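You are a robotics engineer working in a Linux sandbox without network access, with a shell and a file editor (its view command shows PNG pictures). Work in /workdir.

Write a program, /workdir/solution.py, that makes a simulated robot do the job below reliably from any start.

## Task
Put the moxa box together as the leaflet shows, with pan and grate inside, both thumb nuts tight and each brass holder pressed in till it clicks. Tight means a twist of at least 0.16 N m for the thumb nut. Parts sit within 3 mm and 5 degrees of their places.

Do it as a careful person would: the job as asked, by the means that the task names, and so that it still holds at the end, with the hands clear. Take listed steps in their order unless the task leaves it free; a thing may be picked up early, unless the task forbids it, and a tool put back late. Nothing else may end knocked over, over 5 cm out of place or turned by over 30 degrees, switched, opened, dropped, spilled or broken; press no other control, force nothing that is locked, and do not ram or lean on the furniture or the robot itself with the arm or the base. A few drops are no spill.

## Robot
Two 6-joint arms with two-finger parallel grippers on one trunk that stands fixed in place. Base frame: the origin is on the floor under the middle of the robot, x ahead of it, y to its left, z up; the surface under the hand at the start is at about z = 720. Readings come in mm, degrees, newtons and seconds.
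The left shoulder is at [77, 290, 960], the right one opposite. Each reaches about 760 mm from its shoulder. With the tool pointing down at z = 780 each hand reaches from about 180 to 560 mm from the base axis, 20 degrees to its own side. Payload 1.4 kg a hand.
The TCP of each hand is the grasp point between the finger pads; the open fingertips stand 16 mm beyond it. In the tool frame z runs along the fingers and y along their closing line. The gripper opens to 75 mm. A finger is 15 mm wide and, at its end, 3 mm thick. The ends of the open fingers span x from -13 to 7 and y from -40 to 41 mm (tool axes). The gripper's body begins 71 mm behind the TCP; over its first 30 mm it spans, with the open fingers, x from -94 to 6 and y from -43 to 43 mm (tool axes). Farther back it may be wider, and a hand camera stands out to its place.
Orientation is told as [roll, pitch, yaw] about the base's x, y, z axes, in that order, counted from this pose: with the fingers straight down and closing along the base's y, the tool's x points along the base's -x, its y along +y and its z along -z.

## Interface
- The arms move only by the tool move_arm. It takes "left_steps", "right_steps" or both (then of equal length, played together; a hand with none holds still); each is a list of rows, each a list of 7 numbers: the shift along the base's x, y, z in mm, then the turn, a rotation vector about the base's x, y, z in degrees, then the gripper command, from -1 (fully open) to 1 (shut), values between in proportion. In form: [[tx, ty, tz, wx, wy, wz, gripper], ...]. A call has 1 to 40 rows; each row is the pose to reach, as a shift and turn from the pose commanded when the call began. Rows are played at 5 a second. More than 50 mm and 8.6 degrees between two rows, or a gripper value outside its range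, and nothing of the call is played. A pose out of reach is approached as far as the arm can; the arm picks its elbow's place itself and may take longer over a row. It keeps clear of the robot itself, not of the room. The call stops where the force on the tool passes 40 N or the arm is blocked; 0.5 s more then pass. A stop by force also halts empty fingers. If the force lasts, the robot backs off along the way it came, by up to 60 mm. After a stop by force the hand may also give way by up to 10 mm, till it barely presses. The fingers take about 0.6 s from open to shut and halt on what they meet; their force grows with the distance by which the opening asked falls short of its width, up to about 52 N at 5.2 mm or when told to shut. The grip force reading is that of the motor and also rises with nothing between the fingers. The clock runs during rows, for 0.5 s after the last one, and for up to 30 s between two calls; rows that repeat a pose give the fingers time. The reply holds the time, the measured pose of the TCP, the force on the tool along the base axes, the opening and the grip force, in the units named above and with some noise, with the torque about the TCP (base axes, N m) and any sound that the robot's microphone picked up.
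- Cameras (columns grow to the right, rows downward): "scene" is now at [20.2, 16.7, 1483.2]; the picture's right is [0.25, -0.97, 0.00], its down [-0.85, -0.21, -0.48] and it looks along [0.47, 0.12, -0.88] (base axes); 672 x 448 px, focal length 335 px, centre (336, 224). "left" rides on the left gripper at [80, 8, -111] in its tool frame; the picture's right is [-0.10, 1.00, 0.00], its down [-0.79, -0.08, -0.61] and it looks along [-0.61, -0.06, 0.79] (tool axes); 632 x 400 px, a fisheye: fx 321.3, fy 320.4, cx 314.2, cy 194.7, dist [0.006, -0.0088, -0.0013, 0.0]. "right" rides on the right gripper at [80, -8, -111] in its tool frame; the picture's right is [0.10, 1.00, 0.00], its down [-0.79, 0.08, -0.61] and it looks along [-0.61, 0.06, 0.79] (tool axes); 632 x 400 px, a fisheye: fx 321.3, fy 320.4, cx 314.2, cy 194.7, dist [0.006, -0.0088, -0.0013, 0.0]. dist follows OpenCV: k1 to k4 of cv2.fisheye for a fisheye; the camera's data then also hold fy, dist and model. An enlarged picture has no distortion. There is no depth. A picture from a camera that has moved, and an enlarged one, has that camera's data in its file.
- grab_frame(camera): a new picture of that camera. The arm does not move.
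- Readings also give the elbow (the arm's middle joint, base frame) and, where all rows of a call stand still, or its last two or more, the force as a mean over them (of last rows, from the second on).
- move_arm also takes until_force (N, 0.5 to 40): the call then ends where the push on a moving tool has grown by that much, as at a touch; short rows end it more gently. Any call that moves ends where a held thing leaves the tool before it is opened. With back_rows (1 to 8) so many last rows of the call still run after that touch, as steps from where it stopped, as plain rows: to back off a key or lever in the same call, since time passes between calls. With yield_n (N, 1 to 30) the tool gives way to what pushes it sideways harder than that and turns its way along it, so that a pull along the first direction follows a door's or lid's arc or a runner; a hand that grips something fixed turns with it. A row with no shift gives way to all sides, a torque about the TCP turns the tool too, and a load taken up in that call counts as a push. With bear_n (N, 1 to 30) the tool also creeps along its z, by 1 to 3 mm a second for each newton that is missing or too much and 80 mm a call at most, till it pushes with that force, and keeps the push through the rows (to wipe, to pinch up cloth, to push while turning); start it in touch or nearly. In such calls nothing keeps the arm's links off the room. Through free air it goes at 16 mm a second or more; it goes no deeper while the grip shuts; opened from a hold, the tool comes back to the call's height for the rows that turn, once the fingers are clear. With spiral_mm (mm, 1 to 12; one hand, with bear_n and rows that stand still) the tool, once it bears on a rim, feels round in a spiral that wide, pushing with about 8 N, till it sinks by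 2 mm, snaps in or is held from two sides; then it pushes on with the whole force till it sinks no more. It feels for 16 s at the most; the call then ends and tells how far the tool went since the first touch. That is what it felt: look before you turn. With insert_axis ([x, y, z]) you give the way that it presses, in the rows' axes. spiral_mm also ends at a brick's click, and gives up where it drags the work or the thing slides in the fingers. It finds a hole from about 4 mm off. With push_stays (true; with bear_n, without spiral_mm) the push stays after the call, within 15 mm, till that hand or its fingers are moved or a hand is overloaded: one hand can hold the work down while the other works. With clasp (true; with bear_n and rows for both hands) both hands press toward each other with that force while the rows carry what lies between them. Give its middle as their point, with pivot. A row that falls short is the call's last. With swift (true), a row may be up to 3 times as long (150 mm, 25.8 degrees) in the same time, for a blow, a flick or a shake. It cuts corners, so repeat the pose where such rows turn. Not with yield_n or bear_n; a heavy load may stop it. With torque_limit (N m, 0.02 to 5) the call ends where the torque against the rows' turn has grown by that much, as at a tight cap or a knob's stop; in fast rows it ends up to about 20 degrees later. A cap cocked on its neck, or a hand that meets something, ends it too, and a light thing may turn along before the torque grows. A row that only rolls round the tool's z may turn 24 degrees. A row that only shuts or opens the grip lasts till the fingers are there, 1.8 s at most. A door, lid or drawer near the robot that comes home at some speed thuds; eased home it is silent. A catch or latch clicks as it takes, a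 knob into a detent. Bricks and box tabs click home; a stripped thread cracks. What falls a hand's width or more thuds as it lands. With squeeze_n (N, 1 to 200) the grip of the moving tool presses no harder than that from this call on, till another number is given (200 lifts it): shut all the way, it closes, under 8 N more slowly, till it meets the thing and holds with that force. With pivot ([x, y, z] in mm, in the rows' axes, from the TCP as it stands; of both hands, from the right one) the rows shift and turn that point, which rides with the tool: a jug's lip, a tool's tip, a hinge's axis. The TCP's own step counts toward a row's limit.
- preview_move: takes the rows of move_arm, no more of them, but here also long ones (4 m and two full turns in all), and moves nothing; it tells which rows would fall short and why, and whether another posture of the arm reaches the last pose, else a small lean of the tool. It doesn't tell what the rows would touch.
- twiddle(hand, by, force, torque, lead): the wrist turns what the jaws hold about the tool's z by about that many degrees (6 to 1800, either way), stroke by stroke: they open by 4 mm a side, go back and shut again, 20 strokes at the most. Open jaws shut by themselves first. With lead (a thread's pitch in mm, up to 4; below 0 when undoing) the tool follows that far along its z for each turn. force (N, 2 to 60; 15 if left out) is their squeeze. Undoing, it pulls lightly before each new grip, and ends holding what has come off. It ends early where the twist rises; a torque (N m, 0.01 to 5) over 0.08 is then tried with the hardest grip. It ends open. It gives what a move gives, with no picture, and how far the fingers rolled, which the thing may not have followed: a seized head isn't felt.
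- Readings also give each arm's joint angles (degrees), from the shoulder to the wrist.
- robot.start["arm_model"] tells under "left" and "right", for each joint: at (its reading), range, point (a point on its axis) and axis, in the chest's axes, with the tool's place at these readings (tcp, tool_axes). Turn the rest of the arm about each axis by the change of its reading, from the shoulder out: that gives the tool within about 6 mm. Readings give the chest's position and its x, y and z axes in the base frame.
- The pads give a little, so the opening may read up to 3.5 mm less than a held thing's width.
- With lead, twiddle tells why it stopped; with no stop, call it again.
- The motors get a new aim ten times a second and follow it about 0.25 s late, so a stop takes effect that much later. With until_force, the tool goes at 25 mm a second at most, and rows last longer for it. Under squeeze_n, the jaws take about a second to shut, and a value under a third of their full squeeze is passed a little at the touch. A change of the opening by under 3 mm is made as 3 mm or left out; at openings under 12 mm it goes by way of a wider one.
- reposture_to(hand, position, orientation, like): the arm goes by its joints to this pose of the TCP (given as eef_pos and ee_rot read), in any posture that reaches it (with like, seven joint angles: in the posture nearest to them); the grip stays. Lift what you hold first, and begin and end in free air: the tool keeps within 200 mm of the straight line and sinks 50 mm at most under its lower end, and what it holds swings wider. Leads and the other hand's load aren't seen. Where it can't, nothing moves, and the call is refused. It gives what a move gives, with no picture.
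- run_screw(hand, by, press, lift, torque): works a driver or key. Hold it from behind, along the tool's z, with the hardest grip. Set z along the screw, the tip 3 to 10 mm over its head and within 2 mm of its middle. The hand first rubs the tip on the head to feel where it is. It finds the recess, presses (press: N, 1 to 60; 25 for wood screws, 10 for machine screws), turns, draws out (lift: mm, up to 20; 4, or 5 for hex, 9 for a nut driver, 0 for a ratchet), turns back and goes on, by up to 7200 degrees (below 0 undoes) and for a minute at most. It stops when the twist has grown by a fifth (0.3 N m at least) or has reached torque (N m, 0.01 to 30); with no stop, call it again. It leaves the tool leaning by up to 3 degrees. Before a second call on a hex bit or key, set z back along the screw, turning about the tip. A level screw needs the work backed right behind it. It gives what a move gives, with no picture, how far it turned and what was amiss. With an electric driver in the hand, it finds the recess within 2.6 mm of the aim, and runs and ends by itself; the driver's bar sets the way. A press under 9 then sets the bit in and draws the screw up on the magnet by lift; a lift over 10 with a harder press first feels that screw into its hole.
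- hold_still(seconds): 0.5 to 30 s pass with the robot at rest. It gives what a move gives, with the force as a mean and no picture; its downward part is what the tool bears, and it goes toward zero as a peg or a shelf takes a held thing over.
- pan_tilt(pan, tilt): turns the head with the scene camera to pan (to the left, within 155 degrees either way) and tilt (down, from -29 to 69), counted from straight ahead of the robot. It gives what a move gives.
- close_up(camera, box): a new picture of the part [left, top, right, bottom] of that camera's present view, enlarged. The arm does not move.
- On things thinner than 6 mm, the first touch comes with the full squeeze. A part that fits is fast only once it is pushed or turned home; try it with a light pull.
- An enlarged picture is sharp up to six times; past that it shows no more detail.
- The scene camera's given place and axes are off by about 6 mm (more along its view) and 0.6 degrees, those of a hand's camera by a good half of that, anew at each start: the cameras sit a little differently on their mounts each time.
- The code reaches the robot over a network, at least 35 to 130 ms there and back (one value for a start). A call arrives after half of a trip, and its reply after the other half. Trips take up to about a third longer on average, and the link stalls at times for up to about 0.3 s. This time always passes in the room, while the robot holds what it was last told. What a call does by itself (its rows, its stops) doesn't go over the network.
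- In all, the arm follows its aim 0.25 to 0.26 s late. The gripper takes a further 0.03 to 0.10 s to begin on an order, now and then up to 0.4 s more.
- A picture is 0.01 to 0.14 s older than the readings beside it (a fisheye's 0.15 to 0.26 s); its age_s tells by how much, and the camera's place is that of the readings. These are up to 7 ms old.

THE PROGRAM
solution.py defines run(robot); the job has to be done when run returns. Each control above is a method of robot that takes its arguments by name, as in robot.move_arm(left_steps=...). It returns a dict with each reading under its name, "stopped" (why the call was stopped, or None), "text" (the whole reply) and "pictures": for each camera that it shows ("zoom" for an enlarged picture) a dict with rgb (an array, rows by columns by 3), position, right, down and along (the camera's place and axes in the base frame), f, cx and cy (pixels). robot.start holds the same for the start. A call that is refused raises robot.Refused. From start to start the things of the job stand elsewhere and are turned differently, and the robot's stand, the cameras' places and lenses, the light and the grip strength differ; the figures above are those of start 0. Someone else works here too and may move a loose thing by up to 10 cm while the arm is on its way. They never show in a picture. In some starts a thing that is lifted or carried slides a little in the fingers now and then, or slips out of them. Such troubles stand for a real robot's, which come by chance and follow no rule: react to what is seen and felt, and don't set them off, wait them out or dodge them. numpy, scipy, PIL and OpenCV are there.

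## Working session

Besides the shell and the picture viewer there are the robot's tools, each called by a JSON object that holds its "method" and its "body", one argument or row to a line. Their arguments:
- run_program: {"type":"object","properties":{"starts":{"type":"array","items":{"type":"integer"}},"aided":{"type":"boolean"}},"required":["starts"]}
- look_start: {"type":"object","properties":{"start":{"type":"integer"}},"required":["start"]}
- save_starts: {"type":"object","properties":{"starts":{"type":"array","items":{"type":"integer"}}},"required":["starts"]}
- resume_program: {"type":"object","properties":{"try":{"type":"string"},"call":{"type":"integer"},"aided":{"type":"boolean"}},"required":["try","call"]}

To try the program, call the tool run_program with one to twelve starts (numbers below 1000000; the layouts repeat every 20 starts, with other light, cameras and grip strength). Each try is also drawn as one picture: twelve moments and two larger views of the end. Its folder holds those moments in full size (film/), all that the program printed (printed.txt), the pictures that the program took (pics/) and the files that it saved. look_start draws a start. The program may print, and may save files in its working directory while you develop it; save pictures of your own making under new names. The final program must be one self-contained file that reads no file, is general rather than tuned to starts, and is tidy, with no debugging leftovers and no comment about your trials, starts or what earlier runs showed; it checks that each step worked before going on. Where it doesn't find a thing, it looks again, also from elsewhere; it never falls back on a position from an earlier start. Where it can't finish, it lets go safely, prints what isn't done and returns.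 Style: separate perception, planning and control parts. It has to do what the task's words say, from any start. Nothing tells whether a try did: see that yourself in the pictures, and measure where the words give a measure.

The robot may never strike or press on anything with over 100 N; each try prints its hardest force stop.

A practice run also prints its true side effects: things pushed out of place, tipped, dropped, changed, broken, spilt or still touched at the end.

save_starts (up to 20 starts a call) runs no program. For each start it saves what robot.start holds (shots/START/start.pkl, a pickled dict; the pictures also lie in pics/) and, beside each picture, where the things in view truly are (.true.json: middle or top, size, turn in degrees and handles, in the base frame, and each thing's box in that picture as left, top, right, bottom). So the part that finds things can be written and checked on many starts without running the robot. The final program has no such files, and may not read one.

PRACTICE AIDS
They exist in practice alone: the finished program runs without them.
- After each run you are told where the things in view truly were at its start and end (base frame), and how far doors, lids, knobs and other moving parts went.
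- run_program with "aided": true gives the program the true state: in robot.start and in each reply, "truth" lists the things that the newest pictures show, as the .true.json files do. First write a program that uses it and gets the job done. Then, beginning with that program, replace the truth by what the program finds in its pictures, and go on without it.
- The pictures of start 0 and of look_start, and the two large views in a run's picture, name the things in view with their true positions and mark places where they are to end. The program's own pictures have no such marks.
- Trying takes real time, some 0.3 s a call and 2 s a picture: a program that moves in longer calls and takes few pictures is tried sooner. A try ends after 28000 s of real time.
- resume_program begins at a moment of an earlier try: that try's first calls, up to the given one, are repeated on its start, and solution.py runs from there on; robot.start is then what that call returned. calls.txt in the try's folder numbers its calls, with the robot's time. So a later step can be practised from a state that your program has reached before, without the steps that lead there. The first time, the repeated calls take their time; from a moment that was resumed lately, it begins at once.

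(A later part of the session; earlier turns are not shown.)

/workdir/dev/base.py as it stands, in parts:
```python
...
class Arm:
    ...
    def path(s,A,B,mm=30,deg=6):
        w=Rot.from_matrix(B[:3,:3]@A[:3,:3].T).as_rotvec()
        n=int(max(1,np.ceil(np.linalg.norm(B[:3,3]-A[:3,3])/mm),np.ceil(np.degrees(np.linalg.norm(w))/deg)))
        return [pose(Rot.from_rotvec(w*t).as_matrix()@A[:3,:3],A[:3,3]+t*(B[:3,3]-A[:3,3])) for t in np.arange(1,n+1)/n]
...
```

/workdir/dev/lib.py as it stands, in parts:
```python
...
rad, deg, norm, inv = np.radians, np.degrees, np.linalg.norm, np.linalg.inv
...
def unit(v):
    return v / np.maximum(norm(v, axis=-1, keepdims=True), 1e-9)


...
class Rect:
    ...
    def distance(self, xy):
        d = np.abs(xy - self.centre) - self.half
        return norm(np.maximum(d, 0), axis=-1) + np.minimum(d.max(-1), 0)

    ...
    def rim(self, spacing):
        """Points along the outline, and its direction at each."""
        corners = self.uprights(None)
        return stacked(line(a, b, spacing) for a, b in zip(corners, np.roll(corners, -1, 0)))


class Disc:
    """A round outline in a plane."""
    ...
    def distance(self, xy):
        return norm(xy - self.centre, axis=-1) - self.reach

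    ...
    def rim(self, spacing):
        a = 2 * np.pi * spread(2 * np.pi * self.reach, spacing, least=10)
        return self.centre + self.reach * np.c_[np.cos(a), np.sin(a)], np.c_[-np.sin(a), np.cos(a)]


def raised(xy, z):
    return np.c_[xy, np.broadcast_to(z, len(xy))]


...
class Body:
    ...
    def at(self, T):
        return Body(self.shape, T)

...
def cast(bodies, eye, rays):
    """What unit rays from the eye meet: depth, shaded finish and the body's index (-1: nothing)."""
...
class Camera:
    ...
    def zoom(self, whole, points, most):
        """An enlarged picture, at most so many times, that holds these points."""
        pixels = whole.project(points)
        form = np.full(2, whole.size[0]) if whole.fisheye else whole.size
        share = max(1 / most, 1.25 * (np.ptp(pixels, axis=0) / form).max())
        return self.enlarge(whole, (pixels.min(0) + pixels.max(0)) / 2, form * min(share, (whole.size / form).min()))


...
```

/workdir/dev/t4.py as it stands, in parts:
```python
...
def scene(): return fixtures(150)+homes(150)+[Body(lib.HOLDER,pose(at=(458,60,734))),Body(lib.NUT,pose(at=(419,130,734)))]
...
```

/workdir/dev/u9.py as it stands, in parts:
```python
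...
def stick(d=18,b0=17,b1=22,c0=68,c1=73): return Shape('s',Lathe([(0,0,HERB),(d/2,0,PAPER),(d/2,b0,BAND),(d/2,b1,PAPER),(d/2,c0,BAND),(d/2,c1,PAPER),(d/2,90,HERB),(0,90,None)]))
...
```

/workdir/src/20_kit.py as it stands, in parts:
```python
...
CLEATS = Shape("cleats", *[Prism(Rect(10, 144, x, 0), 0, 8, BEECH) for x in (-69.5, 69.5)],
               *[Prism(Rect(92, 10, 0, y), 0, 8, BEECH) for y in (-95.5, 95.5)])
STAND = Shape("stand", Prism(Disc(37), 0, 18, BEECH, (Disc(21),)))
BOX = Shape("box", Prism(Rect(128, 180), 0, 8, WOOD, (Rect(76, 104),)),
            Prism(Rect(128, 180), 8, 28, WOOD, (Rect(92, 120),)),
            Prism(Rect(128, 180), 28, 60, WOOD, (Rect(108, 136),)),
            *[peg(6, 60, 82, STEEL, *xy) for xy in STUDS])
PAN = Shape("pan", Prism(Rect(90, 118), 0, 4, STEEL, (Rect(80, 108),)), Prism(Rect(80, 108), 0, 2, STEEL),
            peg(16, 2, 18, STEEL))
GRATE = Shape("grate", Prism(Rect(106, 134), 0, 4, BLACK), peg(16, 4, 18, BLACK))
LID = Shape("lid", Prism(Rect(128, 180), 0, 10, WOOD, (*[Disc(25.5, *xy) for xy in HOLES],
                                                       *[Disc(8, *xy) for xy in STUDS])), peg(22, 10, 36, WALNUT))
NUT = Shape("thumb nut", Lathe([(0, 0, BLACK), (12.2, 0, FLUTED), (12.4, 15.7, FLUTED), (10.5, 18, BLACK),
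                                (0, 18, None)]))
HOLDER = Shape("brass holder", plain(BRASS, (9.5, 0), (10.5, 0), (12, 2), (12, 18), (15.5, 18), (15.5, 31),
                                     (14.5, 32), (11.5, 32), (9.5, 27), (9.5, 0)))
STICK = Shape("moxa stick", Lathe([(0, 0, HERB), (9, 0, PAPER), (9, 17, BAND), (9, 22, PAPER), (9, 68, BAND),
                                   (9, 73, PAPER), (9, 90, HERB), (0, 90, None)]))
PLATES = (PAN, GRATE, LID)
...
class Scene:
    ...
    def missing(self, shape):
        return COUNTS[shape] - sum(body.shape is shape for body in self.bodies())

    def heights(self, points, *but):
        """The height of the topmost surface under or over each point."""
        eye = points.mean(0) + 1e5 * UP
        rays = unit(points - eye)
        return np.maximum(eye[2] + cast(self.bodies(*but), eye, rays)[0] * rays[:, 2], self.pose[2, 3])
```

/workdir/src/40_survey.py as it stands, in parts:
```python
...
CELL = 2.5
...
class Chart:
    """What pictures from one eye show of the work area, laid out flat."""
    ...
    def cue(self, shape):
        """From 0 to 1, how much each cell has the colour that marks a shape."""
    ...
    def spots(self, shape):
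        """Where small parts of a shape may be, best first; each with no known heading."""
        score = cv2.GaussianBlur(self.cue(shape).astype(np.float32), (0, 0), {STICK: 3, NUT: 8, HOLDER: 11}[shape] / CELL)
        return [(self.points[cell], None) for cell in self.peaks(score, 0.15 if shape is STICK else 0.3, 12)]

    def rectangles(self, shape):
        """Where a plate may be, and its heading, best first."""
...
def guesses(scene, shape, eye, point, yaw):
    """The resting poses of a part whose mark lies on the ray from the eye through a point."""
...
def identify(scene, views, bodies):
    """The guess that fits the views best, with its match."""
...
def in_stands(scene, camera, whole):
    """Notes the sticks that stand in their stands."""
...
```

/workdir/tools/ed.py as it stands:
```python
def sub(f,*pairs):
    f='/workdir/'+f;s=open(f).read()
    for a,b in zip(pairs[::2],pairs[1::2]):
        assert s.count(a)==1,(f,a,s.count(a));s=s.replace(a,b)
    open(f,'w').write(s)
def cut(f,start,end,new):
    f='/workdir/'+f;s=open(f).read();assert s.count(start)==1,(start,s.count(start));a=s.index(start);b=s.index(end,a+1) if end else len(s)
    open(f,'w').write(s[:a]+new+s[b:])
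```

```bash
cd /workdir; cat src/35_calibration.py src/40_survey.py
```

```text
# ======================================================================================
# Perception: where the hands and the cameras truly are
# ======================================================================================

class Calibration:
    """A Kalman filter for what lies between an arm's readings and the true poses of its tool and camera."""
    OFFSETS, SAG, BASE, MOUNT, REST = slice(0, 6), slice(6, 10), slice(10, 16), slice(16, 22), slice(22, 28)
    SPREADS = np.r_[rad([2.2] * 6 + [0.3] * 4), 8, 8, 6, rad([0.7, 0.7, 0.1]), 4, 3, 5, rad([0.3] * 3),
                    0.6, 0.6, 0.6, rad([0.2] * 3)]

    def __init__(self, linkage, mount):
        self.linkage, self.drawn_mount = linkage, mount
        self.state, self.covariance = np.zeros(len(self.SPREADS)), np.diag(self.SPREADS ** 2)
        self.last = None

    def bend(self, q, x):
        return x[self.OFFSETS] + np.r_[0, x[self.SAG] * self.linkage.loads(q), 0]

    def tool(self, q, x=None):
        x = self.state if x is None else x
        T = moved(self.linkage.tool(q + self.bend(q, x)), x[self.BASE], self.linkage.base)
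        return moved(T, x[self.REST], T[:3, 3])

    def mount(self, x=None):
        return moved(self.drawn_mount, (self.state if x is None else x)[self.MOUNT], self.drawn_mount[:3, 3])

    def joints(self, T):
        """The readings at which the tool truly has a pose, or None where it is out of reach."""
        x = self.state
        q = self.linkage.solve(inv(moved(np.eye(4), x[self.BASE], self.linkage.base))
                               @ moved(T, -x[self.REST], T[:3, 3]))
        return None if q is None else q - self.bend(q - self.bend(q, x), x)

    def arrive(self, q):
        """What the model leaves unexplained holds only near the posture where it was seen."""
        kept = 0.0 if self.last is None else 0.95 * np.exp(-norm(q - self.last) / 0.8)
        self.last = q
        self.state[self.REST] *= kept
        self.covariance[self.REST] *= kept
        self.covariance[:, self.REST] *= kept
        self.covariance[self.REST, self.REST] += np.diag((1 - kept ** 2) * self.SPREADS[self.REST] ** 2)

    def learn(self, views, camera_of, expected, about, slack=1.0):
        """Fits the views' pose to the expected edges; camera_of gives that pose for a state."""
        prior = camera_of(self.state)
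        H = np.column_stack([step_between(prior, camera_of(self.state + nudge), about)
                             for nudge in np.diag(self.SPREADS / 100)]) / (self.SPREADS / 100)
        doubt = H @ self.covariance @ H.T + spreads(0.15, 0.04) * slack ** 2
        for view in views:
            view.pose = prior
        fit = fit_camera(views, expected, doubt, about)
        if fit.match < 0.5 or fit.count < 40:
            for view in views:
                view.pose = prior
            return False
        gain = self.covariance @ H.T @ inv(doubt)
        self.state = self.state + gain @ step_between(prior, fit.pose, about)
        self.covariance = self.covariance - gain @ (doubt - inv(fit.information + inv(doubt))) @ gain.T
        return True


class Camera:
    """Takes pictures, and gives each its true pose and the outline of what the robot covers."""

    def __init__(self, robot, name):
        self.robot, self.name = robot, name

    def frame(self):
        return self.placed(View(self.robot.grab_frame(camera=self.name)["pictures"][self.name]))

    def enlarge(self, whole, middle, size):
        size = np.minimum(size, whole.size)
        corner = np.clip(middle - size / 2, 0, whole.size - size)
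        box = [int(v) for v in np.r_[corner, corner + size]]
        return self.placed(View(self.robot.close_up(camera=self.name, box=box)["pictures"]["zoom"]))

    def zoom(self, whole, points, most):
        """An enlarged picture, at most so many times, that holds these points."""
        pixels = whole.project(points)
        form = np.full(2, whole.size[0]) if whole.fisheye else whole.size
        share = max(1 / most, 1.25 * (np.ptp(pixels, axis=0) / form).max())
        return self.enlarge(whole, (pixels.min(0) + pixels.max(0)) / 2, form * min(share, (whole.size / form).min()))


class HandCamera(Camera):
    def __init__(self, robot, arm):
        super().__init__(robot, arm.side)
        self.arm, self.model = arm, arm.model

    def placed(self, view):
        T, width = self.arm.tool, self.arm.width
        view.pose = T @ self.model.mount()
        view.hidden[:] = 0
        tip, root = FINGER_OUTLINE[1:], [*FINGER_OUTLINE[[0, 1, 8, 9]], (7, 25, -52), (7, 25, -71), (-88, 25, -48),
                                         (-60, 0, -48), (7, 0, -71)]
        for points, side in itertools.product((tip, root), (-1, 1)):
            view.hide(apply(T, np.vstack([finger(points + np.array(margin), width, side)
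                                          for margin in ((0.3, 0.4, 0.4), (0, -0.4, 0))])))
        view.hide(apply(T, list(itertools.product((-94, 8), (-60, -20, 20, 60), (-57, -101)))))
        if view.fisheye:
            rows, columns = np.indices(view.hidden.shape)
            view.hidden[np.hypot(columns - view.centre[0], rows - view.centre[1]) > 1.04 * view.focal[0]] = 1
        return view

    def learn_mount(self, whole):
        """Finds how the camera sits on the hand, from the outlines of the empty fingers."""
        outlines = [finger(FINGER_OUTLINE, self.arm.width, side)[::side] for side in (-1, 1)]
        view = self.zoom(whole, apply(self.arm.tool, np.vstack(outlines)), 3)
        view.hidden[:] = 0
        points, along = stacked(line(a, b, 1.2) for outline in outlines for a, b in zip(outline, outline[1:]))

        def expected(view):
            shown = view.shows(view.project(points))
            return points[shown], along[shown], np.tile([-50.0, 0, 0], (shown.sum(), 1))

        return self.model.learn([view], self.model.mount, expected, np.zeros(3))

    def learn_pose(self, views, scene, held=None):
        """Finds where the hand truly is, from the things in the views that stay put."""
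        q = self.arm.joints
        self.model.arrive(q)
        landmarks = scene.fixtures + [part for part in scene.seated if part.shape is LID]
        others = scene.bodies(*landmarks) + ([held] if held else [])
        found = any(self.model.learn(views, lambda x: self.model.tool(q, x) @ self.model.mount(x),
                                     lambda view: expected_edges(view, landmarks, others, 9.0),
                                     self.arm.tool[:3, 3], slack) for slack in (1, 25))
        for view in views:
            self.placed(view)
        return found


class HeadCamera(Camera):
    def __init__(self, robot, arms):
        super().__init__(robot, "scene")
        self.arms, self.error = arms, np.eye(4)

    def placed(self, view):
        view.pose = view.given @ self.error
        view.hidden[:] = 0
        ball = unit(np.array([p for p in itertools.product((-1, 0, 1), repeat=3) if any(p)], float))
        for arm in self.arms:
            joints = arm.linkage.frames(arm.joints)[0]
            for a, b in zip(joints[:4], joints[1:]):
                view.hide(np.vstack([a + 60 * ball, b + 60 * ball]))
            centres, radii = hand_balls(OPEN)
            view.hide(np.vstack(apply(arm.tool, centres[::2])[:, None] + (radii[::2, None, None] + 14) * ball))
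        return view

    def tiles(self, whole, points):
        """Enlarged pictures that together hold these points."""
        pixels, size = whole.project(points).clip(0, whole.size), whole.size / 3
        low, high = pixels.min(0) + size / 2, pixels.max(0) - size / 2
        columns, rows = (np.linspace(a, b, 1 + int(np.ceil(max(b - a, 0) / (s - 4)))) for a, b, s in zip(low, high, size))
        return [self.enlarge(whole, np.array(middle), size) for middle in itertools.product(columns, rows)]

    def learn_pose(self, scene):
        """Ties the camera to the scene's fixtures."""
        whole = self.frame()
        views = [whole, *self.tiles(whole, scene.fixtures[0].skin)]
        others = scene.bodies(*scene.fixtures)
        for chosen, doubt in (([whole], spreads(8, 1)), (views[1:], spreads(3, 0.5))):
            fit = fit_camera(chosen, lambda view: expected_edges(view, scene.fixtures, others, 9.0), doubt,
                             scene.box.middle)
            self.error = inv(whole.given) @ fit.pose
            for view in views:
                self.placed(view)
        return fit.match > 0.45


# ======================================================================================
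# Perception: finding the board and the loose parts
# ======================================================================================

TABLE_HEIGHT = 720.0
WORK_AREA = np.array([[-275.0, -600], [290, 560]])      # corners on the table, from the board's middle
CELL = 2.5


def balanced(rgb, seen):
    """Colours with the light's cast taken out; walls and table are nearly grey."""
    shown = rgb[seen]
    bright = shown[(shown.min(1) > np.percentile(shown.min(1), 60)) & (shown.max(1) < 252)]
    return rgb / np.median(bright / bright[:, 1:2], axis=0) if len(bright) > 100 else rgb


def find_board(view):
    """The rough pose of the green work board, or None."""
    r, g, b = np.moveaxis(balanced(cv2.blur(view.rgb, (3, 3)), view.hidden == 0), -1, 0)
    green = (g - (r + b) / 2 > 0.06 * g) & (g > r) & (g > 45) & (view.hidden == 0)
    green = cv2.morphologyEx(green.astype(np.uint8), cv2.MORPH_OPEN, np.ones((3, 3)))
    count, labels, stats, _ = cv2.connectedComponentsWithStats(green)
    large = [k for k in range(1, count) if stats[k, cv2.CC_STAT_AREA] > 400]
    if not large:
        return None
    points = view.on_level(np.argwhere(np.isin(labels, large))[:, ::-1], TABLE_HEIGHT + 14)
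    middle, size, angle = cv2.minAreaRect(points[:, :2].astype(np.float32))
    if abs(min(size) - 320) > 40 or abs(max(size) - 860) > 70:
        return None
    return pose(rot_z(wrap(rad(angle if size[0] < size[1] else angle + 90), np.pi)), (*middle, TABLE_HEIGHT))


class Chart:
    """What pictures from one eye show of the work area, laid out flat."""

    def __init__(self, views, scene):
        xs, ys = (np.arange(a, b, CELL) for a, b in WORK_AREA.T)
        self.points = apply(scene.pose, np.stack(np.broadcast_arrays(xs[None], ys[:, None], 16.0), -1))
        self.eye, self.yaw = views[0].eye, heading(scene.pose[:, 0])
        rgb, self.seen = np.zeros(self.points.shape, np.float32), np.zeros(self.points.shape[:2], bool)
        for view in views:
            pixels = view.project(self.points)
            shown = view.shows(pixels, 1)
            rgb[shown] = view.sample(cv2.blur(view.rgb, (2, 2)), pixels + 0.5)[shown]
            self.seen |= shown
        self.rgb = balanced(rgb, self.seen).astype(np.float32) if self.seen.any() else rgb

    def cue(self, shape):
        """From 0 to 1, how much each cell has the colour that marks a shape."""
        r, g, b = np.moveaxis(self.rgb + 6, -1, 0)
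        bright, warm = self.rgb.max(2) + 6, (r - b) / r
        around = cv2.morphologyEx(bright, cv2.MORPH_CLOSE, np.ones((21, 21)))
        cue = {PAN: lambda: np.minimum((0.3 - warm) * 8, (0.09 - (2 * g - r - b) / (2 * g)) * 25),
               GRATE: lambda: (0.6 - bright / np.median(bright[self.seen])) * 5,
               LID: lambda: (warm - 0.2) * 8,
               NUT: lambda: np.minimum((0.7 - bright / around) * 4, (0.45 - warm) * 6),
               HOLDER: lambda: (warm - 0.5) * 4,
               STICK: lambda: ((g - r) / g - 0.2) * 6}[shape]()
        return np.clip(cue, 0, 1) * self.seen

    def peaks(self, score, least, apart):
        """The cells, best first, that beat all others within so many mm."""
        size = int(2 * apart / CELL) | 1
        cells = np.argwhere((score > least) & (score >= cv2.dilate(score, np.ones((size, size)))))
        return sorted(map(tuple, cells), key=lambda cell: -score[cell])

    def spots(self, shape):
        """Where small parts of a shape may be, best first; each with no known heading."""
        score = cv2.GaussianBlur(self.cue(shape).astype(np.float32), (0, 0), {STICK: 3, NUT: 8, HOLDER: 11}[shape] / CELL)
        return [(self.points[cell], None) for cell in self.peaks(score, 0.15 if shape is STICK else 0.3, 12)]

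    def rectangles(self, shape):
        """Where a plate may be, and its heading, best first."""
        tones = self.rgb @ TONES
        dx, dy = (cv2.Sobel(tones, cv2.CV_32F, *order) / 4 for order in ((1, 0), (0, 1)))
        xx, xy, yy = ((a * b).sum(2) for a, b in ((dx, dx), (dx, dy), (dy, dy)))
        inner = cv2.erode(self.seen.astype(np.uint8), np.ones((3, 3)))
        half, cue = shape.solids[0].outline.half / CELL, self.cue(shape).astype(np.float32)
        grid = np.stack(np.meshgrid(*[np.arange(-50, 51)] * 2), -1)
        yaws, scores = rad(np.arange(0, 180, 6)), []
        for yaw in yaws:
            local, score = grid @ rot_z(yaw)[:2, :2], 1.0
            for k, (c, s) in enumerate(rot_z(yaw)[:2, :2].T):
                square = np.sqrt(np.maximum(c * c * xx + 2 * c * s * xy + s * s * yy, 0))
                steps = np.clip((square - 0.7 * np.sqrt(xx + yy)) / 4, 0, 1).astype(np.float32) * inner
                steps = cv2.dilate(steps, np.ones((3, 3)))
                for sign in (-1, 1):
                    side = (abs(local[..., k] - sign * half[k]) < 0.8) & (abs(local[..., 1 - k]) < half[1 - k])
                    score = score * (0.1 + cv2.filter2D(steps, -1, side / side.sum()))
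            inside = np.all(abs(local) < half, axis=-1)
            scores.append(np.abs(score) ** 0.25 * (0.3 + 0.7 * cv2.filter2D(cue, -1, inside / inside.sum())))
        best, turn = np.max(scores, 0), np.argmax(scores, 0)
        return [(self.points[cell], self.yaw + yaws[turn[cell]]) for cell in self.peaks(best, 0.3, 25)]


def postures(shape, yaw):
    """The ways in which a part may have come to rest."""
    if shape in PLATES:
        return [rot_z(yaw)]
    tilts = {NUT: {0: 1, 45: 8, 90: 12}, HOLDER: {0: 1, 180: 1, 81: 14}, STICK: {90: 24}}[shape]
    return [rot_z(2 * np.pi * k / n) @ rot_y(rad(tilt)) for tilt, n in tilts.items() for k in range(n)]


def rested(scene, body):
    """The body let down on what is under it; a plate may tip over an edge."""
    if body.shape not in PLATES:
        under = scene.heights(body.middle + raised(Disc(8).rim(9)[0], 0)).max()
        return body.at(shifted(body.pose, UP * (under - body.skin[:, 2].min())))
    half = body.shape.solids[0].outline.half - 3
    local = raised(np.array(list(itertools.product(*np.linspace(-half, half, 13).T))), 0)
    plane = linprog([0, 0, 1], -np.c_[local[:, :2], np.ones(len(local))], -scene.heights(apply(body.pose, local)),
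                    bounds=(None, None)).x
    R = body.pose[:3, :3] @ rot_between(UP, unit(np.r_[-plane[:2], 1]))
    return body.at(pose(R, (*body.pose[:2, 3], plane[2])))


def levelled(body):
    """A plate laid flat, with its heading kept; other parts stay as they are."""
    return body.at(pose(rot_z(heading(body.pose[:, 0])), body.pose[:3, 3])) if body.shape in PLATES else body


def guesses(scene, shape, eye, point, yaw):
    """The resting poses of a part whose mark lies on the ray from the eye through a point."""
    mark = UP * {STICK: 19.5}.get(shape, shape.solids[0].high / 2 if shape in PLATES else shape.height / 2)
    ray = unit(point - eye)
    first_hit = eye[2] + ray[2] * min(cast(scene.bodies(), eye, ray[None])[0][0], norm(point - eye) + 50)
    found = []
    for R, level in itertools.product(postures(shape, yaw), {round(first_hit), TABLE_HEIGHT, TABLE_HEIGHT + 14}):
        level -= (shape.skin @ R[2] - mark @ R[2]).min()
        for _ in range(2):
            at = eye + ray * (level - eye[2]) / ray[2]
            body = rested(scene, Body(shape, pose(R, at - R @ mark)))
            level = apply(body.pose, mark)[2]
        propped = not 0.5 < body.tilt < 1 or np.ptp(scene.heights(body.middle + raised(Disc(40).rim(9)[0], 0))) > 5
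        if abs(level - at[2]) < 3 and propped and not any(np.allclose(body.pose, b.pose, atol=0.2) for b in found):
            found.append(body)
    return found


def resting_doubt(body, shift):
    """The covariance of the pose of a part that was seen to rest somewhere."""
    if body.shape in PLATES:
        return spreads([shift, shift, 0.3], [0.3 + (body.tilt > 0.03)] * 2 + [4])
    standing = abs(body.axis[2]) > 0.995
    return spreads([shift, shift, 0.3 if standing else 0.8], 0.5 if standing else [4, 4, 12])


def identify(scene, views, bodies):
    """The guess that fits the views best, with its match."""
    others = scene.bodies()

    def tried(body, search, rounds):
        fit = fit_body(views, body, others, resting_doubt(body, 0.7 * search), search, rounds)
        return fit.match * min(1, fit.count / 15) + 0.06 * (body.tilt < 0.1), body.at(fit.pose)

    rough = sorted((tried(body, 9, 2) for body in bodies), key=lambda pair: -pair[0])
    return max((tried(rested(scene, levelled(body)), 3, 2) for _, body in rough[:4]), key=lambda pair: pair[0])


def in_stands(scene, camera, whole):
    """Notes the sticks that stand in their stands."""
    for stand in scene.stands:
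        stick = Body(STICK, stand.pose)
        if scene.missing(STICK) and not any(norm(b.middle - stick.middle) < 20 for b in scene.loose):
            fit = fit_body([camera.zoom(whole, stick.skin, 6)], stick, scene.bodies(), spreads([1, 1, 0.5], 2), 4)
            if fit.match > 0.4 and fit.count > 15:
                scene.loose.append(stick.at(fit.pose))


def search(scene, camera, whole, views):
    """Looks in the views for all parts whose place isn't known, and notes those that it finds."""
    in_stands(scene, camera, whole)
    wanted = [shape for shape in (LID, GRATE, PAN, HOLDER, NUT, STICK) if scene.missing(shape)]
    chart = Chart(views, scene) if wanted else None
    for shape in wanted:
        failures = 0
        for point, yaw in chart.rectangles(shape) if shape in PLATES else chart.spots(shape):
            if not scene.missing(shape) or failures > 3:
                break
            if explained(scene, shape, chart.eye, point):
                continue
            bodies = guesses(scene, shape, chart.eye, point, yaw)
            if bodies:
                view = camera.zoom(whole, np.vstack([body.skin for body in bodies]), 3 if whole.fisheye else 6)
                match, body = identify(scene, [view], bodies)
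                if match > 0.45 and not any(norm(body.middle - b.middle) < 12 for b in scene.loose):
                    scene.loose.append(body)
                else:
                    failures += 1


def explained(scene, shape, eye, point):
    """Whether a thing that is known already accounts for what shows at a point."""
    bodies = scene.bodies()
    _, looks, index = cast(bodies, eye, unit(point + raised(Disc(8).rim(9)[0], 0) - eye))
    if shape is NUT:
        return np.mean(looks[:, :3].max(1) < 120) > 0.5
    return np.mean([k >= 0 and bodies[k].shape is shape for k in index]) > 0.5


def still_there(scene, views, body):
    """Whether the views bear a body out, or don't show its place."""
    fit = fit_body(views, body, scene.bodies(body), spreads(0.7, 1), 2, 1)
    return fit.match > 0.35 or fit.count < 8


def survey(scene, head):
    """Brings the list of loose parts up to date with the head's camera."""
    whole = head.frame()
    corners = apply(scene.pose, list(itertools.product(*WORK_AREA.T, [0])))
    views = head.tiles(whole, corners)
    scene.loose = [body for body in scene.loose if still_there(scene, views, body)]
    search(scene, head, whole, views)
```

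```bash
cd /workdir; cat dev/fake.py dev/u6.py dev/util.py dev/base.py solution.py tools/ed.py tools/build.py
```

```text
from util import *
import base
class FakeArm:
    def __init__(s,side,r):
        s.side=side;s.linkage=Linkage(side);s.set(r)
        s.model=Calibration(s.linkage,pose(np.array([[-0.0975,-0.7872,-0.6089],[0.9952,-0.0771,-0.0596],[0,-0.6119,0.791]]),(81.36,6.99,-110.84)) if side=='left' else pose(np.array([[0.0973,-0.7872,-0.609],[0.9953,0.0769,0.0596],[0,-0.6119,0.791]]),(80.62,-7.29,-111.73)))
        s.model.drawn_mount[:3,:3]=Rotation.from_matrix(s.model.drawn_mount[:3,:3]).as_matrix()
    def set(s,r): s.joints=s.linkage.solve(base.read(r,s.side));s.width=r[s.side+'_width']
    @property
    def tool(s): return s.model.tool(s.joints)
class Fake:
    def __init__(s,lg):
        s.lg=lg;s.n=0;f=lg['frame'];k=672/111;s.k=k
        s.big=cv2.resize(f['rgb'],None,fx=k,fy=k,interpolation=cv2.INTER_CUBIC)
        for b,p in lg['tiles']:
            kk=p['f']/f['f'];M=np.array([[k/kk,0,k*f['cx']-k/kk*p['cx']],[0,k/kk,k*f['cy']-k/kk*p['cy']]])
            cv2.warpAffine(p['rgb'],M,s.big.shape[1::-1],s.big,cv2.INTER_LINEAR,cv2.BORDER_TRANSPARENT)
    def grab_frame(s,camera):
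        s.n+=1;return {'pictures':{camera:s.lg['frame'] if camera=='scene' else s.hand[0]}}
    def close_up(s,camera,box):
        s.n+=1
        if camera!='scene': return {'pictures':{'zoom':s.hand[1]}}
        f=dict(s.lg['frame']);z=672/(box[2]-box[0]);a=z/s.k
        src=cv2.GaussianBlur(s.big,(0,0),.4/a) if a<.7 else s.big
        f['rgb']=cv2.warpAffine(src,np.array([[a,0,-z*box[0]+(a-1)/2],[0,a,-z*box[1]+(a-1)/2]]),(672,448))
        f['f']*=z;f['cx']=(f['cx']-box[0])*z;f['cy']=(f['cy']-box[1])*z;f.pop('fy',None)
        return {'pictures':{'zoom':f}}
def compare(scene,truth,y0,verbose=False):
    W=pose(at=(488,y0,720))@inv(scene.pose);out=[]
    for t in truth:
        c=[b for b in scene.loose+scene.seated if b.shape.name.split()[-1]==t['name'].split()[-1]]
        if t['name'].split()[-1] in('board','box'): continue
        if not c: out.append(f"MISSING {t['name']}");continue
        b=min(c,key=lambda b:norm(apply(W,b.middle)-t['centre']));e=apply(W,b.middle)-t['centre']
        if verbose or norm(e)>2.5 or abs(deg(b.tilt)-t['tilt'])>6: out.append(f"{t['name']} {t['centre']} t{t['tilt']}: {e.round(1)} t{deg(b.tilt):.0f} h{deg(heading(b.axis)):.0f}")
    return out
from fake import *
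import glob
for f in sorted(glob.glob('runs/009_*/log.pkl')):
    if len(sys.argv)>1 and f.split('start')[1].split('/')[0] not in sys.argv[1:]: continue
    lg=pickle.load(open(f,'rb'));R=Fake(lg);arms=[FakeArm(s,lg['parked']) for s in('left','right')]
    t=time.time();head=HeadCamera(R,arms);T=find_board(head.frame());sc=Scene(T);ok=head.learn_pose(sc);t1=time.time()
    survey(sc,head);t2=time.time();n=R.n;survey(sc,head)
    print(f[5:16],ok,(T[:3,3]-[488,lg['y0'],720]).round(1),f'{t1-t:.1f} {t2-t1:.1f} {time.time()-t2:.1f}s',n,R.n-n,len(sc.loose),*compare(sc,lg['truth'],lg['y0']),sep=' | ')
import sys,json,pickle,time; sys.path.insert(0,'/workdir/dev')
import lib
from lib import *
np.set_printoptions(precision=2,suppress=True,linewidth=170)
def draw(view,bodies,others=(),k=2,crop=None,name=None,spacing=5):
    e=Edges(view,3,*expected_edges(view,bodies,list(others),spacing))
    im=cv2.resize(view.rgb.clip(0,255).astype(np.uint8)[:,:,::-1],None,fx=k,fy=k,interpolation=cv2.INTER_CUBIC)
    cs,_=cv2.findContours(cv2.resize(view.hidden,None,fx=k,fy=k,interpolation=cv2.INTER_NEAREST),cv2.RETR_LIST,cv2.CHAIN_APPROX_NONE)
    cv2.drawContours(im,cs,-1,(255,0,255),1)
    for p,m in zip(e.pixels,e.match(np.zeros(len(e)),max(1,.4*view.scale(bodies[0].middle))) if len(e) else []):
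        cv2.circle(im,tuple(np.rint(((p+.5)*k-.5)*16).astype(int)),16,(255,60,0) if m>0.4 else (0,0,255),-1,cv2.LINE_AA,4)
    if crop is not None: im=im[int(crop[1]*k):int(crop[3]*k),int(crop[0]*k):int(crop[2]*k)]
    if name: cv2.imwrite(name,im)
    return im
def tile(ims,cols,name):
    h=max(i.shape[0] for i in ims);w=max(i.shape[1] for i in ims)
    M=np.zeros((h*((len(ims)+cols-1)//cols),w*cols,3),np.uint8)
    for k,i in enumerate(ims): M[k//cols*h:k//cols*h+i.shape[0],k%cols*w:k%cols*w+i.shape[1]]=i
    cv2.imwrite(name,M)
def loadpic(path):
    d=json.load(open(path.replace('.png','.json')));d['rgb']=cv2.imread(path)[:,:,::-1];return d
def fixtures(y0):
    return [Body(lib.BOARD,pose(at=(488,y0,720))),Body(lib.BOX,pose(at=(568,y0,734))),Body(lib.CLEATS,pose(at=(568,y0,734)))]+[Body(lib.STAND,pose(at=(478,y0-205-63*i,734))) for i in range(4)]
def homes(y0):
    return [Body(lib.LID,pose(at=(543,y0+250,734))),Body(lib.PAN,pose(at=(388,y0+190,734))),Body(lib.GRATE,pose(at=(393,y0+350,734)))]+[Body(lib.STICK,pose(at=(478,y0-205-63*i,734))) for i in range(4)]
def table(y0=0): return Body(lib.BOOTH,pose(at=(488,150,720)))
FING=np.array([(x,t,z) for x,ts,z in [(9,(-2,5),18),(-7,(-2,5),18),(9,(-2,24),-48),(9,(-2,25),-71),(-88,(-2,22),-46),(-88,(-2,22),-71)] for t in ts],float)
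def hidehand(v,T,w):
    for s in (-1,1): v.hide(apply(T,(FING+[0,w/2,0])*[1,s,1]))
    v.hide(apply(T,[(x,y,z) for x in (-94,8) for y in (-52,0,52) for z in (-56,-101)]))
    if v.fisheye:
        yy,xx=np.mgrid[:400,:632];v.hidden[np.hypot(xx-314,yy-195)>335]=1
import numpy as np, pickle
from scipy.spatial.transform import Rotation as Rot
def rx(a): c,s=np.cos(a),np.sin(a); return np.array([[1,0,0],[0,c,-s],[0,s,c]])
def ry(a): c,s=np.cos(a),np.sin(a); return np.array([[c,0,s],[0,1,0],[-s,0,c]])
def rz(a): c,s=np.cos(a),np.sin(a); return np.array([[c,-s,0],[s,c,0],[0,0,1]])
DOWN=np.diag([-1.,1,-1]); R0=np.array([[0,0,1.],[0,1,0],[-1,0,0]])
def pose(R,p): T=np.eye(4);T[:3,:3]=R;T[:3,3]=p;return T
def tool(p,yaw,tilt,roll=0): return pose(rz(np.radians(yaw))@ry(-np.radians(tilt))@rx(np.radians(roll))@DOWN,p)
def read(r,h): return pose(Rot.from_euler('xyz',r[h+'_ee_rot'],degrees=True).as_matrix()@DOWN,r[h+'_eef_pos'])
BASE={'left':np.array([60,300,960.]),'right':np.array([60,-300,960.])}
def ik(h,T):
    R=T[:3,:3];P=T[:3,3]-R@[44,0,166.3]-BASE[h]
    a=np.arctan2(P[1],P[0]);z=rz(-a)@R[:,2]
    b=np.arcsin(z[1]);p=np.arctan2(-z[2],z[0])
    M=(rz(a)@ry(p)@rz(b)).T@R@R0.T;c=np.arctan2(M[2,1],M[1,1])
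    u=np.hypot(P[0],P[1])-74*np.cos(p)-20;v=P[2]+74*np.sin(p)
    d=np.hypot(u,v);L1=264;L2=np.hypot(245,60)
    if d>L1+L2: return None,d
    bend=np.arccos((d*d-L1*L1-L2*L2)/(2*L1*L2))
    q2=np.pi/2-np.arctan2(v,u)-np.arctan2(L2*np.sin(bend),L1+L2*np.cos(bend))
    q3=bend+np.arctan2(60,245)
    q4=p-q2-q3+np.pi/2
    s=1 if h=='right' else -1
    return np.degrees([s*a,q2,q3,q4,np.pi/2-s*b,s*c]),d
class Arm:
    def __init__(s,robot,h):
        s.robot=robot;s.h=h;s.cmd=read(robot.start,h);s.g=-1;s.last=robot.start
    def rows(s,Ts,gs=None):
        out=[]
        for i,T in enumerate(Ts):
            out.append([*map(float,T[:3,3]-s.cmd[:3,3]),*map(float,Rot.from_matrix(T[:3,:3]@s.cmd[:3,:3].T).as_rotvec(degrees=True)),float(s.g if gs is None else gs[i])])
        return out
    def path(s,A,B,mm=30,deg=6):
        w=Rot.from_matrix(B[:3,:3]@A[:3,:3].T).as_rotvec()
        n=int(max(1,np.ceil(np.linalg.norm(B[:3,3]-A[:3,3])/mm),np.ceil(np.degrees(np.linalg.norm(w))/deg)))
        return [pose(Rot.from_rotvec(w*t).as_matrix()@A[:3,:3],A[:3,3]+t*(B[:3,3]-A[:3,3])) for t in np.arange(1,n+1)/n]
    def play(s,Ts,gs=None,**k):
        for i in range(0,len(Ts),40):
            r=s.robot.move_arm(**{s.h+'_steps':s.rows(Ts[i:i+40],None if gs is None else gs[i:i+40])},**k)
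            s.cmd=Ts[i:i+40][-1];s.last=r
            if r['stopped']: print('STOP',r['stopped']);s.cmd=read(r,s.h);break
        if gs is not None: s.g=gs[-1]
        return r
    def go(s,T,mm=30,deg=6,hold=0,**k): return s.play(s.path(s.cmd,T,mm,deg)+[T]*hold,**k)
    def err(s):
        T=read(s.last,s.h)
        return np.round(T[:3,3]-s.cmd[:3,3],1),np.round(Rot.from_matrix(T[:3,:3]@s.cmd[:3,:3].T).as_rotvec(degrees=True),1)
def proj(p,P):
    d=np.array(P)-p['position']
    x,y,z=d@p['right'],d@p['down'],d@p['along']
    if 'dist' in p:
        r=np.hypot(x,y);t=np.arctan2(r,z);k=p['dist'];td=t*(1+k[0]*t**2+k[1]*t**4+k[2]*t**6)
        return p['cx']+p['f']*td*x/r,p['cy']+p['fy']*td*y/r
    return p['cx']+p['f']*x/z,p['cy']+p['f']*y/z
def chain(h,q):
    q=np.radians(q);s=1 if h=='right' else -1
    R1=rz(s*q[0]);p1=BASE[h];p2=p1+R1@[20,0,0];R2=R1@ry(q[1]);p3=p2+R2@[0,0,264];R3=R2@ry(q[2]-np.pi/2);p4=p3+R3@[245,0,60]
    R4=R3@ry(q[3]);p5=p4+R4@[74,0,0];R5=R4@rz(-s*(q[4]-np.pi/2));R6=R5@rx(s*q[5]);tcp=p5+R6@[166.3,0,-44]
    pts=np.array([p1,p2,p3,p4,p5,p5]);ax=np.array([s*R1[:,2],R1[:,1],R1[:,1],R1[:,1],-s*R4[:,2],s*R5[:,0]])
    return pose(R6@R0,tcp),np.r_[np.cross(ax,tcp-pts).T,ax.T]
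import sys,os,time,json; sys.path.insert(0,'/workdir/dev')
from base import *
def slim(p): return {k:(np.asarray(v,np.uint8) if k=='rgb' else v) for k,v in p.items()}
def run(robot):
    tr=robot.start['truth']; tr=tr['things'] if isinstance(tr,dict) else tr
    y0=[t for t in tr if 'board' in t['name']][0]['centre'][1]
    L,R=Arm(robot,'left'),Arm(robot,'right');log={'y0':y0,'start':{k:v for k,v in robot.start.items()}}
    L.go(tool([230,y0+330,1030],20,10),mm=45,deg=8);r=R.go(tool([230,y0-490,1030],-10,10),mm=45,deg=8)
    r=robot.pan_tilt(pan=float(np.degrees(np.arctan2(y0-20,500))*.8),tilt=57);log['parked']={k:v for k,v in r.items() if k!='pictures'}
    g=robot.grab_frame(camera='scene');f=g['pictures']['scene'];log['frame']=slim(f);log['truth']=g['truth']
    uv=np.array([proj(f,(x,y,z)) for x in (215,700) for y in (y0-560,y0+480) for z in (720,800)])
    lo,hi=np.maximum(uv.min(0),0).astype(int),np.minimum(uv.max(0),[672,448]).astype(int);log['tiles']=[]
    for t in range(lo[1],hi[1],74):
        for l in range(lo[0],hi[0],111):
            l,t=min(l,672-111),min(t,448-74)
            log['tiles'].append(([int(l),int(t),int(l+111),int(t+74)],slim(robot.close_up(camera='scene',box=[int(l),int(t),int(l+111),int(t+74)])['pictures']['zoom'])))
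    log['hand']=[]
    for A,s,poses in ((L,'left',[([400,y0+60,930],-20,15),([450,y0+130,900],-40,30),([400,y0-40,900],10,25)]),(R,'right',[([380,y0-250,950],25,15),([420,y0-200,930],50,30)])):
        park=A.cmd
        for k,(p,yaw,tilt) in enumerate(poses):
            A.g=[-1,-.2,.4][k]
            r=A.go(tool(p,yaw,tilt),mm=45,deg=8,hold=2)
            log['hand'].append((s,{k:v for k,v in r.items() if k!='pictures'},slim(robot.grab_frame(camera=s)['pictures'][s]),slim(robot.close_up(camera=s,box=[190,100,440,350])['pictures']['zoom'])))
        if s=='left': A.go(park,mm=45,deg=8)
    pickle.dump(log,open('log.pkl','wb'));print(len(log['tiles']))
def sub(f,*pairs):
    f='/workdir/'+f;s=open(f).read()
    for a,b in zip(pairs[::2],pairs[1::2]):
        assert s.count(a)==1,(f,a,s.count(a));s=s.replace(a,b)
    open(f,'w').write(s)
def cut(f,start,end,new):
    f='/workdir/'+f;s=open(f).read();assert s.count(start)==1,(start,s.count(start));a=s.index(start);b=s.index(end,a+1) if end else len(s)
    open(f,'w').write(s[:a]+new+s[b:])
import glob,sys
out=sys.argv[1] if len(sys.argv)>1 else '/workdir/dev/lib.py'
open(out,'w').write(''.join(open(f).read() for f in sorted(glob.glob('/workdir/src/*.py'))).rstrip()+'\n')
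```

View /workdir/start0/pics/000_scene.png

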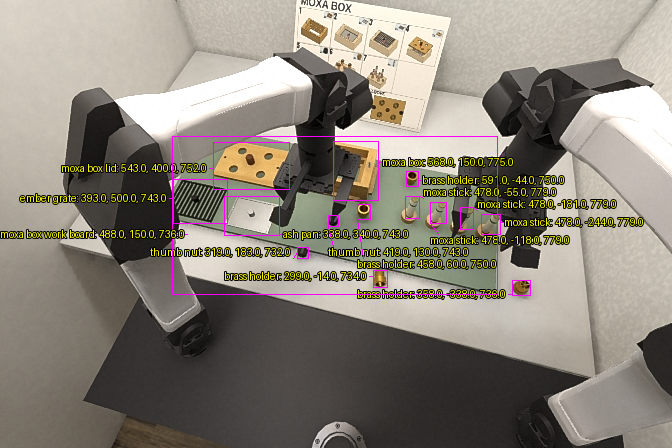

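```bash
cd /workdir; python3 tools/build.py; time python3 dev/u6.py
```

```text
009_start0/ | True | [ 3.7 -4.2  0. ] | 1.3 6.6 0.4s | 28 | 7 | 13
009_start1/ | True | [-10.6  -0.1   0. ] | 1.2 6.4 0.4s | 26 | 7 | 13 | brass holder [297.0, 36.0, 734.0] t81: [278.4  -8.9  15.9] t0 h-103 | brass holder [343.0, -309.0, 734.0] t81: [232.3 144.8  16. ] t0 h18
009_start11 | True | [-8.1  2.4  0. ] | 0.5 5.8 0.4s | 24 | 7 | 13
009_start12 | True | [-19.7  -4.5   0. ] | 0.7 6.4 0.4s | 24 | 7 | 13 | brass holder [293.0, -131.0, 736.0] t0: [  -2.3 -126.1   -0.1] t0 h-163 | brass holder [314.0, 18.0, 736.0] t0: [ -23.3 -275.1   -0.1] t0 h-163
009_start13 | True | [-13.1  -0.2   0. ] | 1.1 6.3 0.4s | 27 | 7 | 13 | brass holder [357.0, -310.0, 734.0] t81: [-52.2  99.8   1.6] t0 h-177
009_start14 | True | [-12.1  -4.5   0. ] | 0.5 6.2 0.3s | 23 | 5 | 13
009_start17 | True | [-5.7  2.5  0. ] | 0.5 6.3 0.5s | 25 | 7 | 13 | brass holder [288.0, -162.0, 734.0] t81: [102.8 -13.3  15.9] t0 h103
009_start18 | True | [  6.  -16.6   0. ] | 0.5 6.2 0.3s | 22 | 5 | 13 | brass holder [244.0, -72.0, 734.0] t81: [ 105.1 -264.7    1.9] t179 h-48 | brass holder [265.0, -238.0, 736.0] t180: [ 84.1 -98.7  -0.1] t179 h-48
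009_start2/ | True | [1.9 3.9 0. ] | 0.6 6.8 0.3s | 23 | 5 | 13 | thumb nut [314.0, 210.0, 734.0] t40: [50.8 17.1  9. ] t0 h147 | brass holder [333.0, 46.0, 750.0] t0: [139.8  -7.1  -0. ] t1 h38 | brass holder [308.0, 128.0, 736.0] t0: [164.8 -89.1  14. ] t1 h38
009_start3/ | True | [2.6 2.2 0. ] | 0.5 6.0 0.3s | 22 | 5 | 13 | brass holder [385.0, 8.0, 750.0] t0: [108.1 -21.9  -0.2] t0 h15 | brass holder [364.0, 98.0, 750.0] t0: [ 129.1 -111.9   -0.2] t0 h15
009_start4/ | True | [-7.3 -7.8  0. ] | 0.7 6.9 0.4s | 25 | 7 | 13 | brass holder [261.0, -279.0, 736.0] t180: [116.5  -0.1  14. ] t1 h-21 | brass holder [534.0, -243.0, 750.0] t0: [-156.5  -36.1    0. ] t1 h-21
009_start6/ | True | [ 8.6 11.8  0. ] | 0.5 6.1 0.3s | 23 | 5 | 13 | brass holder [347.0, 25.0, 750.0] t0: [ -17.4 -245.1   -0.2] t0 h162 | brass holder [293.0, -156.0, 736.0] t0: [ 36.6 -64.1  13.8] t0 h162
real	1m34.212s
user	1m44.246s
sys	0m0.984s
```

```bash
cd /workdir; cat > /tmp/e.py <<'EOF'
import sys; sys.path.insert(0,'/workdir/tools')
from ed import *
cut('src/40_survey.py','def search(scene, camera, whole, views):','def still_there','''def sightings(scene, camera, whole, chart, shape):
    """What may be a part of this shape, with its match, in the order of promise."""
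    marks = chart.rectangles(shape) if shape in PLATES else chart.spots(shape)
    for point, yaw in sorted(marks, key=lambda mark: lookalike(scene, shape, chart.eye, mark[0])):
        bodies = [] if explained(scene, shape, chart.eye, point) else guesses(scene, shape, chart.eye, point, yaw)
        if bodies:
            view = camera.zoom(whole, np.vstack([body.skin for body in bodies]), 3 if whole.fisheye else 6)
            yield identify(scene, [view], bodies)


def search(scene, camera, whole, views):
    """Looks in the views for all parts whose place isn't known, and notes those that it finds."""
    in_stands(scene, camera, whole)
    wanted = [shape for shape in (LID, GRATE, PAN, HOLDER, NUT, STICK) if scene.missing(shape)]
    chart = Chart(views, scene) if wanted else None
    for shape in wanted:
        doubtful = []
        for match, body in sightings(scene, camera, whole, chart, shape):
            if match < 0.65 or not scene.note(body):
                doubtful.append((match, body))
            if not scene.missing(shape) or len(doubtful) > 5:
                break
        for match, body in sorted(doubtful, key=lambda pair: -pair[0]):
            if match > 0.45:
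                scene.note(body)


def known_round(scene, eye, point):
    """The finishes and shapes of the known things that the eye should see round a point."""
    bodies = scene.bodies()
    _, looks, index = cast(bodies, eye, unit(point + raised(Disc(8).rim(9)[0], 0) - eye))
    return looks, [bodies[k].shape for k in index if k >= 0]


def explained(scene, shape, eye, point):
    """Whether a thing that is known already accounts for what shows at a point."""
    looks, shapes = known_round(scene, eye, point)
    return (np.sum(looks[:, :3].max(1) < 120) if shape is NUT else shapes.count(shape)) > len(looks) / 2


def lookalike(scene, shape, eye, point):
    """Whether wood, which can pass for brass or for another wooden part, is known to be at a point."""
    return any(other in (BOX, LID, CLEATS, STAND) for other in known_round(scene, eye, point)[1])


''')
sub('src/20_kit.py','''    def heights(self''','''    def note(self, body):
        """Adds a loose part, unless all of its kind are known or its place is taken."""
        free = all(other.distance(body.middle) > 3 for other in self.bodies())
        if free and self.missing(body.shape):
            self.loose.append(body)
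        return body in self.loose

    def heights(self''')
sub('src/40_survey.py','''        if scene.missing(STICK) and not any(norm(b.middle - stick.middle) < 20 for b in scene.loose):''','''        if scene.missing(STICK) and all(body.distance(stick.middle) > 3 for body in scene.loose):''',
'''                scene.loose.append(stick.at(fit.pose))''','''                scene.note(stick.at(fit.pose))''',
'''        score = cv2.GaussianBlur(self.cue(shape).astype(np.float32), (0, 0), {STICK: 3, NUT: 8, HOLDER: 11}[shape] / CELL)
''','''        blur = {STICK: 3, NUT: 8, HOLDER: 11}[shape] / CELL
        score = cv2.GaussianBlur(self.cue(shape).astype(np.float32), (0, 0), blur)
''')
EOF
python3 /tmp/e.py; python3 tools/build.py; sed -i 's/t=time.time();head=/import lib as L_;_i=L_.__dict__.setdefault("_i",L_.identify);ms=[];L_.identify=lambda *a:(lambda r:(ms.append(f"{r[1].shape.name[-3:]}{r[0]:.2f}"),r)[1])(_i(*a))\n    t=time.time();head=/; s/sep=. | .)/" ".join(ms),sep=" | ")/' dev/u6.py; (python3 dev/u6.py 0 1 2 3 4 6 > /tmp/a.txt & python3 dev/u6.py 11 12 13 14 17 18 > /tmp/b.txt; wait); cat /tmp/a.txt /tmp/b.txt
```

```text
009_start0/ | True | [ 3.7 -4.2  0. ] | 1.6 7.1 0.5s | 28 | 7 | 13 | lid0.93 ate0.91 pan0.99 der0.74 der0.55 der0.69 der0.85 der0.06 der0.06 nut0.67 nut0.82
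009_start1/ | True | [-10.6  -0.1   0. ] | 1.7 6.4 0.5s | 26 | 7 | 13 | lid0.91 ate0.89 pan0.94 der0.76 der0.72 der0.83 der0.74 nut0.81 nut0.85
009_start2/ | True | [1.9 3.9 0. ] | 0.8 7.3 0.3s | 24 | 5 | 13 | thumb nut [314.0, 210.0, 734.0] t40: [50.8 17.1  9. ] t0 h147 | brass holder [333.0, 46.0, 750.0] t0: [139.8  -7.1  -0. ] t1 h38 | brass holder [308.0, 128.0, 736.0] t0: [164.8 -89.1  14. ] t1 h38 | lid0.90 ate0.84 pan1.00 der0.66 der0.63 der0.40 der0.62 der0.70 nut0.39 nut0.82 nut0.68
009_start3/ | True | [2.6 2.2 0. ] | 0.7 7.1 0.4s | 24 | 5 | 13 | brass holder [385.0, 8.0, 750.0] t0: [108.1 -21.9  -0.2] t0 h15 | brass holder [364.0, 98.0, 750.0] t0: [ 129.1 -111.9   -0.2] t0 h15 | lid0.91 ate0.85 pan0.94 der0.71 der0.65 der0.47 der0.44 der0.60 der0.56 nut0.80 nut0.87
009_start4/ | True | [-7.3 -7.8  0. ] | 1.0 7.7 0.5s | 26 | 7 | 13 | brass holder [534.0, -243.0, 750.0] t0: [-156.5  -36.1    0. ] t1 h-21 | lid0.88 ate0.88 pan0.92 der0.67 der0.66 der0.35 der0.62 der0.57 der0.58 nut0.78 nut0.86
009_start6/ | True | [ 8.6 11.8  0. ] | 0.9 7.1 0.4s | 25 | 5 | 13 | brass holder [347.0, 25.0, 750.0] t0: [ -17.4 -245.1   -0.2] t0 h162 | brass holder [293.0, -156.0, 736.0] t0: [ 36.6 -64.1  13.8] t0 h162 | lid0.89 ate0.84 pan1.00 der0.59 der0.67 der0.54 der0.34 der0.58 der0.56 nut0.13 nut0.79 nut0.76
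009_start11 | True | [-8.1  2.4  0. ] | 0.8 7.5 0.5s | 26 | 7 | 13 | lid0.94 ate0.85 pan1.00 der0.77 der0.64 der0.65 der0.67 der0.58 der0.50 nut0.80 nut0.93
009_start12 | True | [-19.7  -4.5   0. ] | 0.9 7.1 0.6s | 25 | 7 | 13 | brass holder [314.0, 18.0, 736.0] t0: [ -21.3 -149.    -0.3] t0 h169 | lid0.89 ate0.85 pan0.72 der0.69 der0.64 der0.59 der0.64 der0.51 nut0.85 nut0.83
009_start13 | True | [-13.1  -0.2   0. ] | 1.7 7.3 0.5s | 28 | 7 | 13 | brass holder [457.0, 65.0, 750.0] t0: [179.4  44.7   6.7] t86 h8 | lid0.90 ate0.88 pan0.69 der0.74 der0.51 der0.60 der0.73 der0.06 der0.54 nut0.83 nut0.80
009_start14 | True | [-12.1  -4.5   0. ] | 0.6 6.9 0.5s | 24 | 5 | 13 | brass holder [417.0, 52.0, 750.0] t0: [ -35.3 -111.1   -0.2] t0 h-144 | lid0.99 ate0.91 pan0.80 der0.65 der0.53 der0.68 der0.56 der0.06 der0.55 nut0.92 nut0.90
009_start17 | True | [-5.7  2.5  0. ] | 0.7 7.1 0.5s | 26 | 7 | 13 | lid0.90 ate0.91 pan0.96 der0.75 der0.61 der0.64 der0.80 der0.06 der0.55 nut0.90 nut0.81
009_start18 | True | [  6.  -16.6   0. ] | 0.7 7.4 0.4s | 24 | 5 | 13 | brass holder [265.0, -238.0, 736.0] t180: [ 84.1 -98.7  -0.1] t179 h-48 | lid0.92 ate0.85 pan1.00 der0.74 der0.69 der0.75 der0.61 der0.63 der0.58 nut0.90 nut0.79
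```

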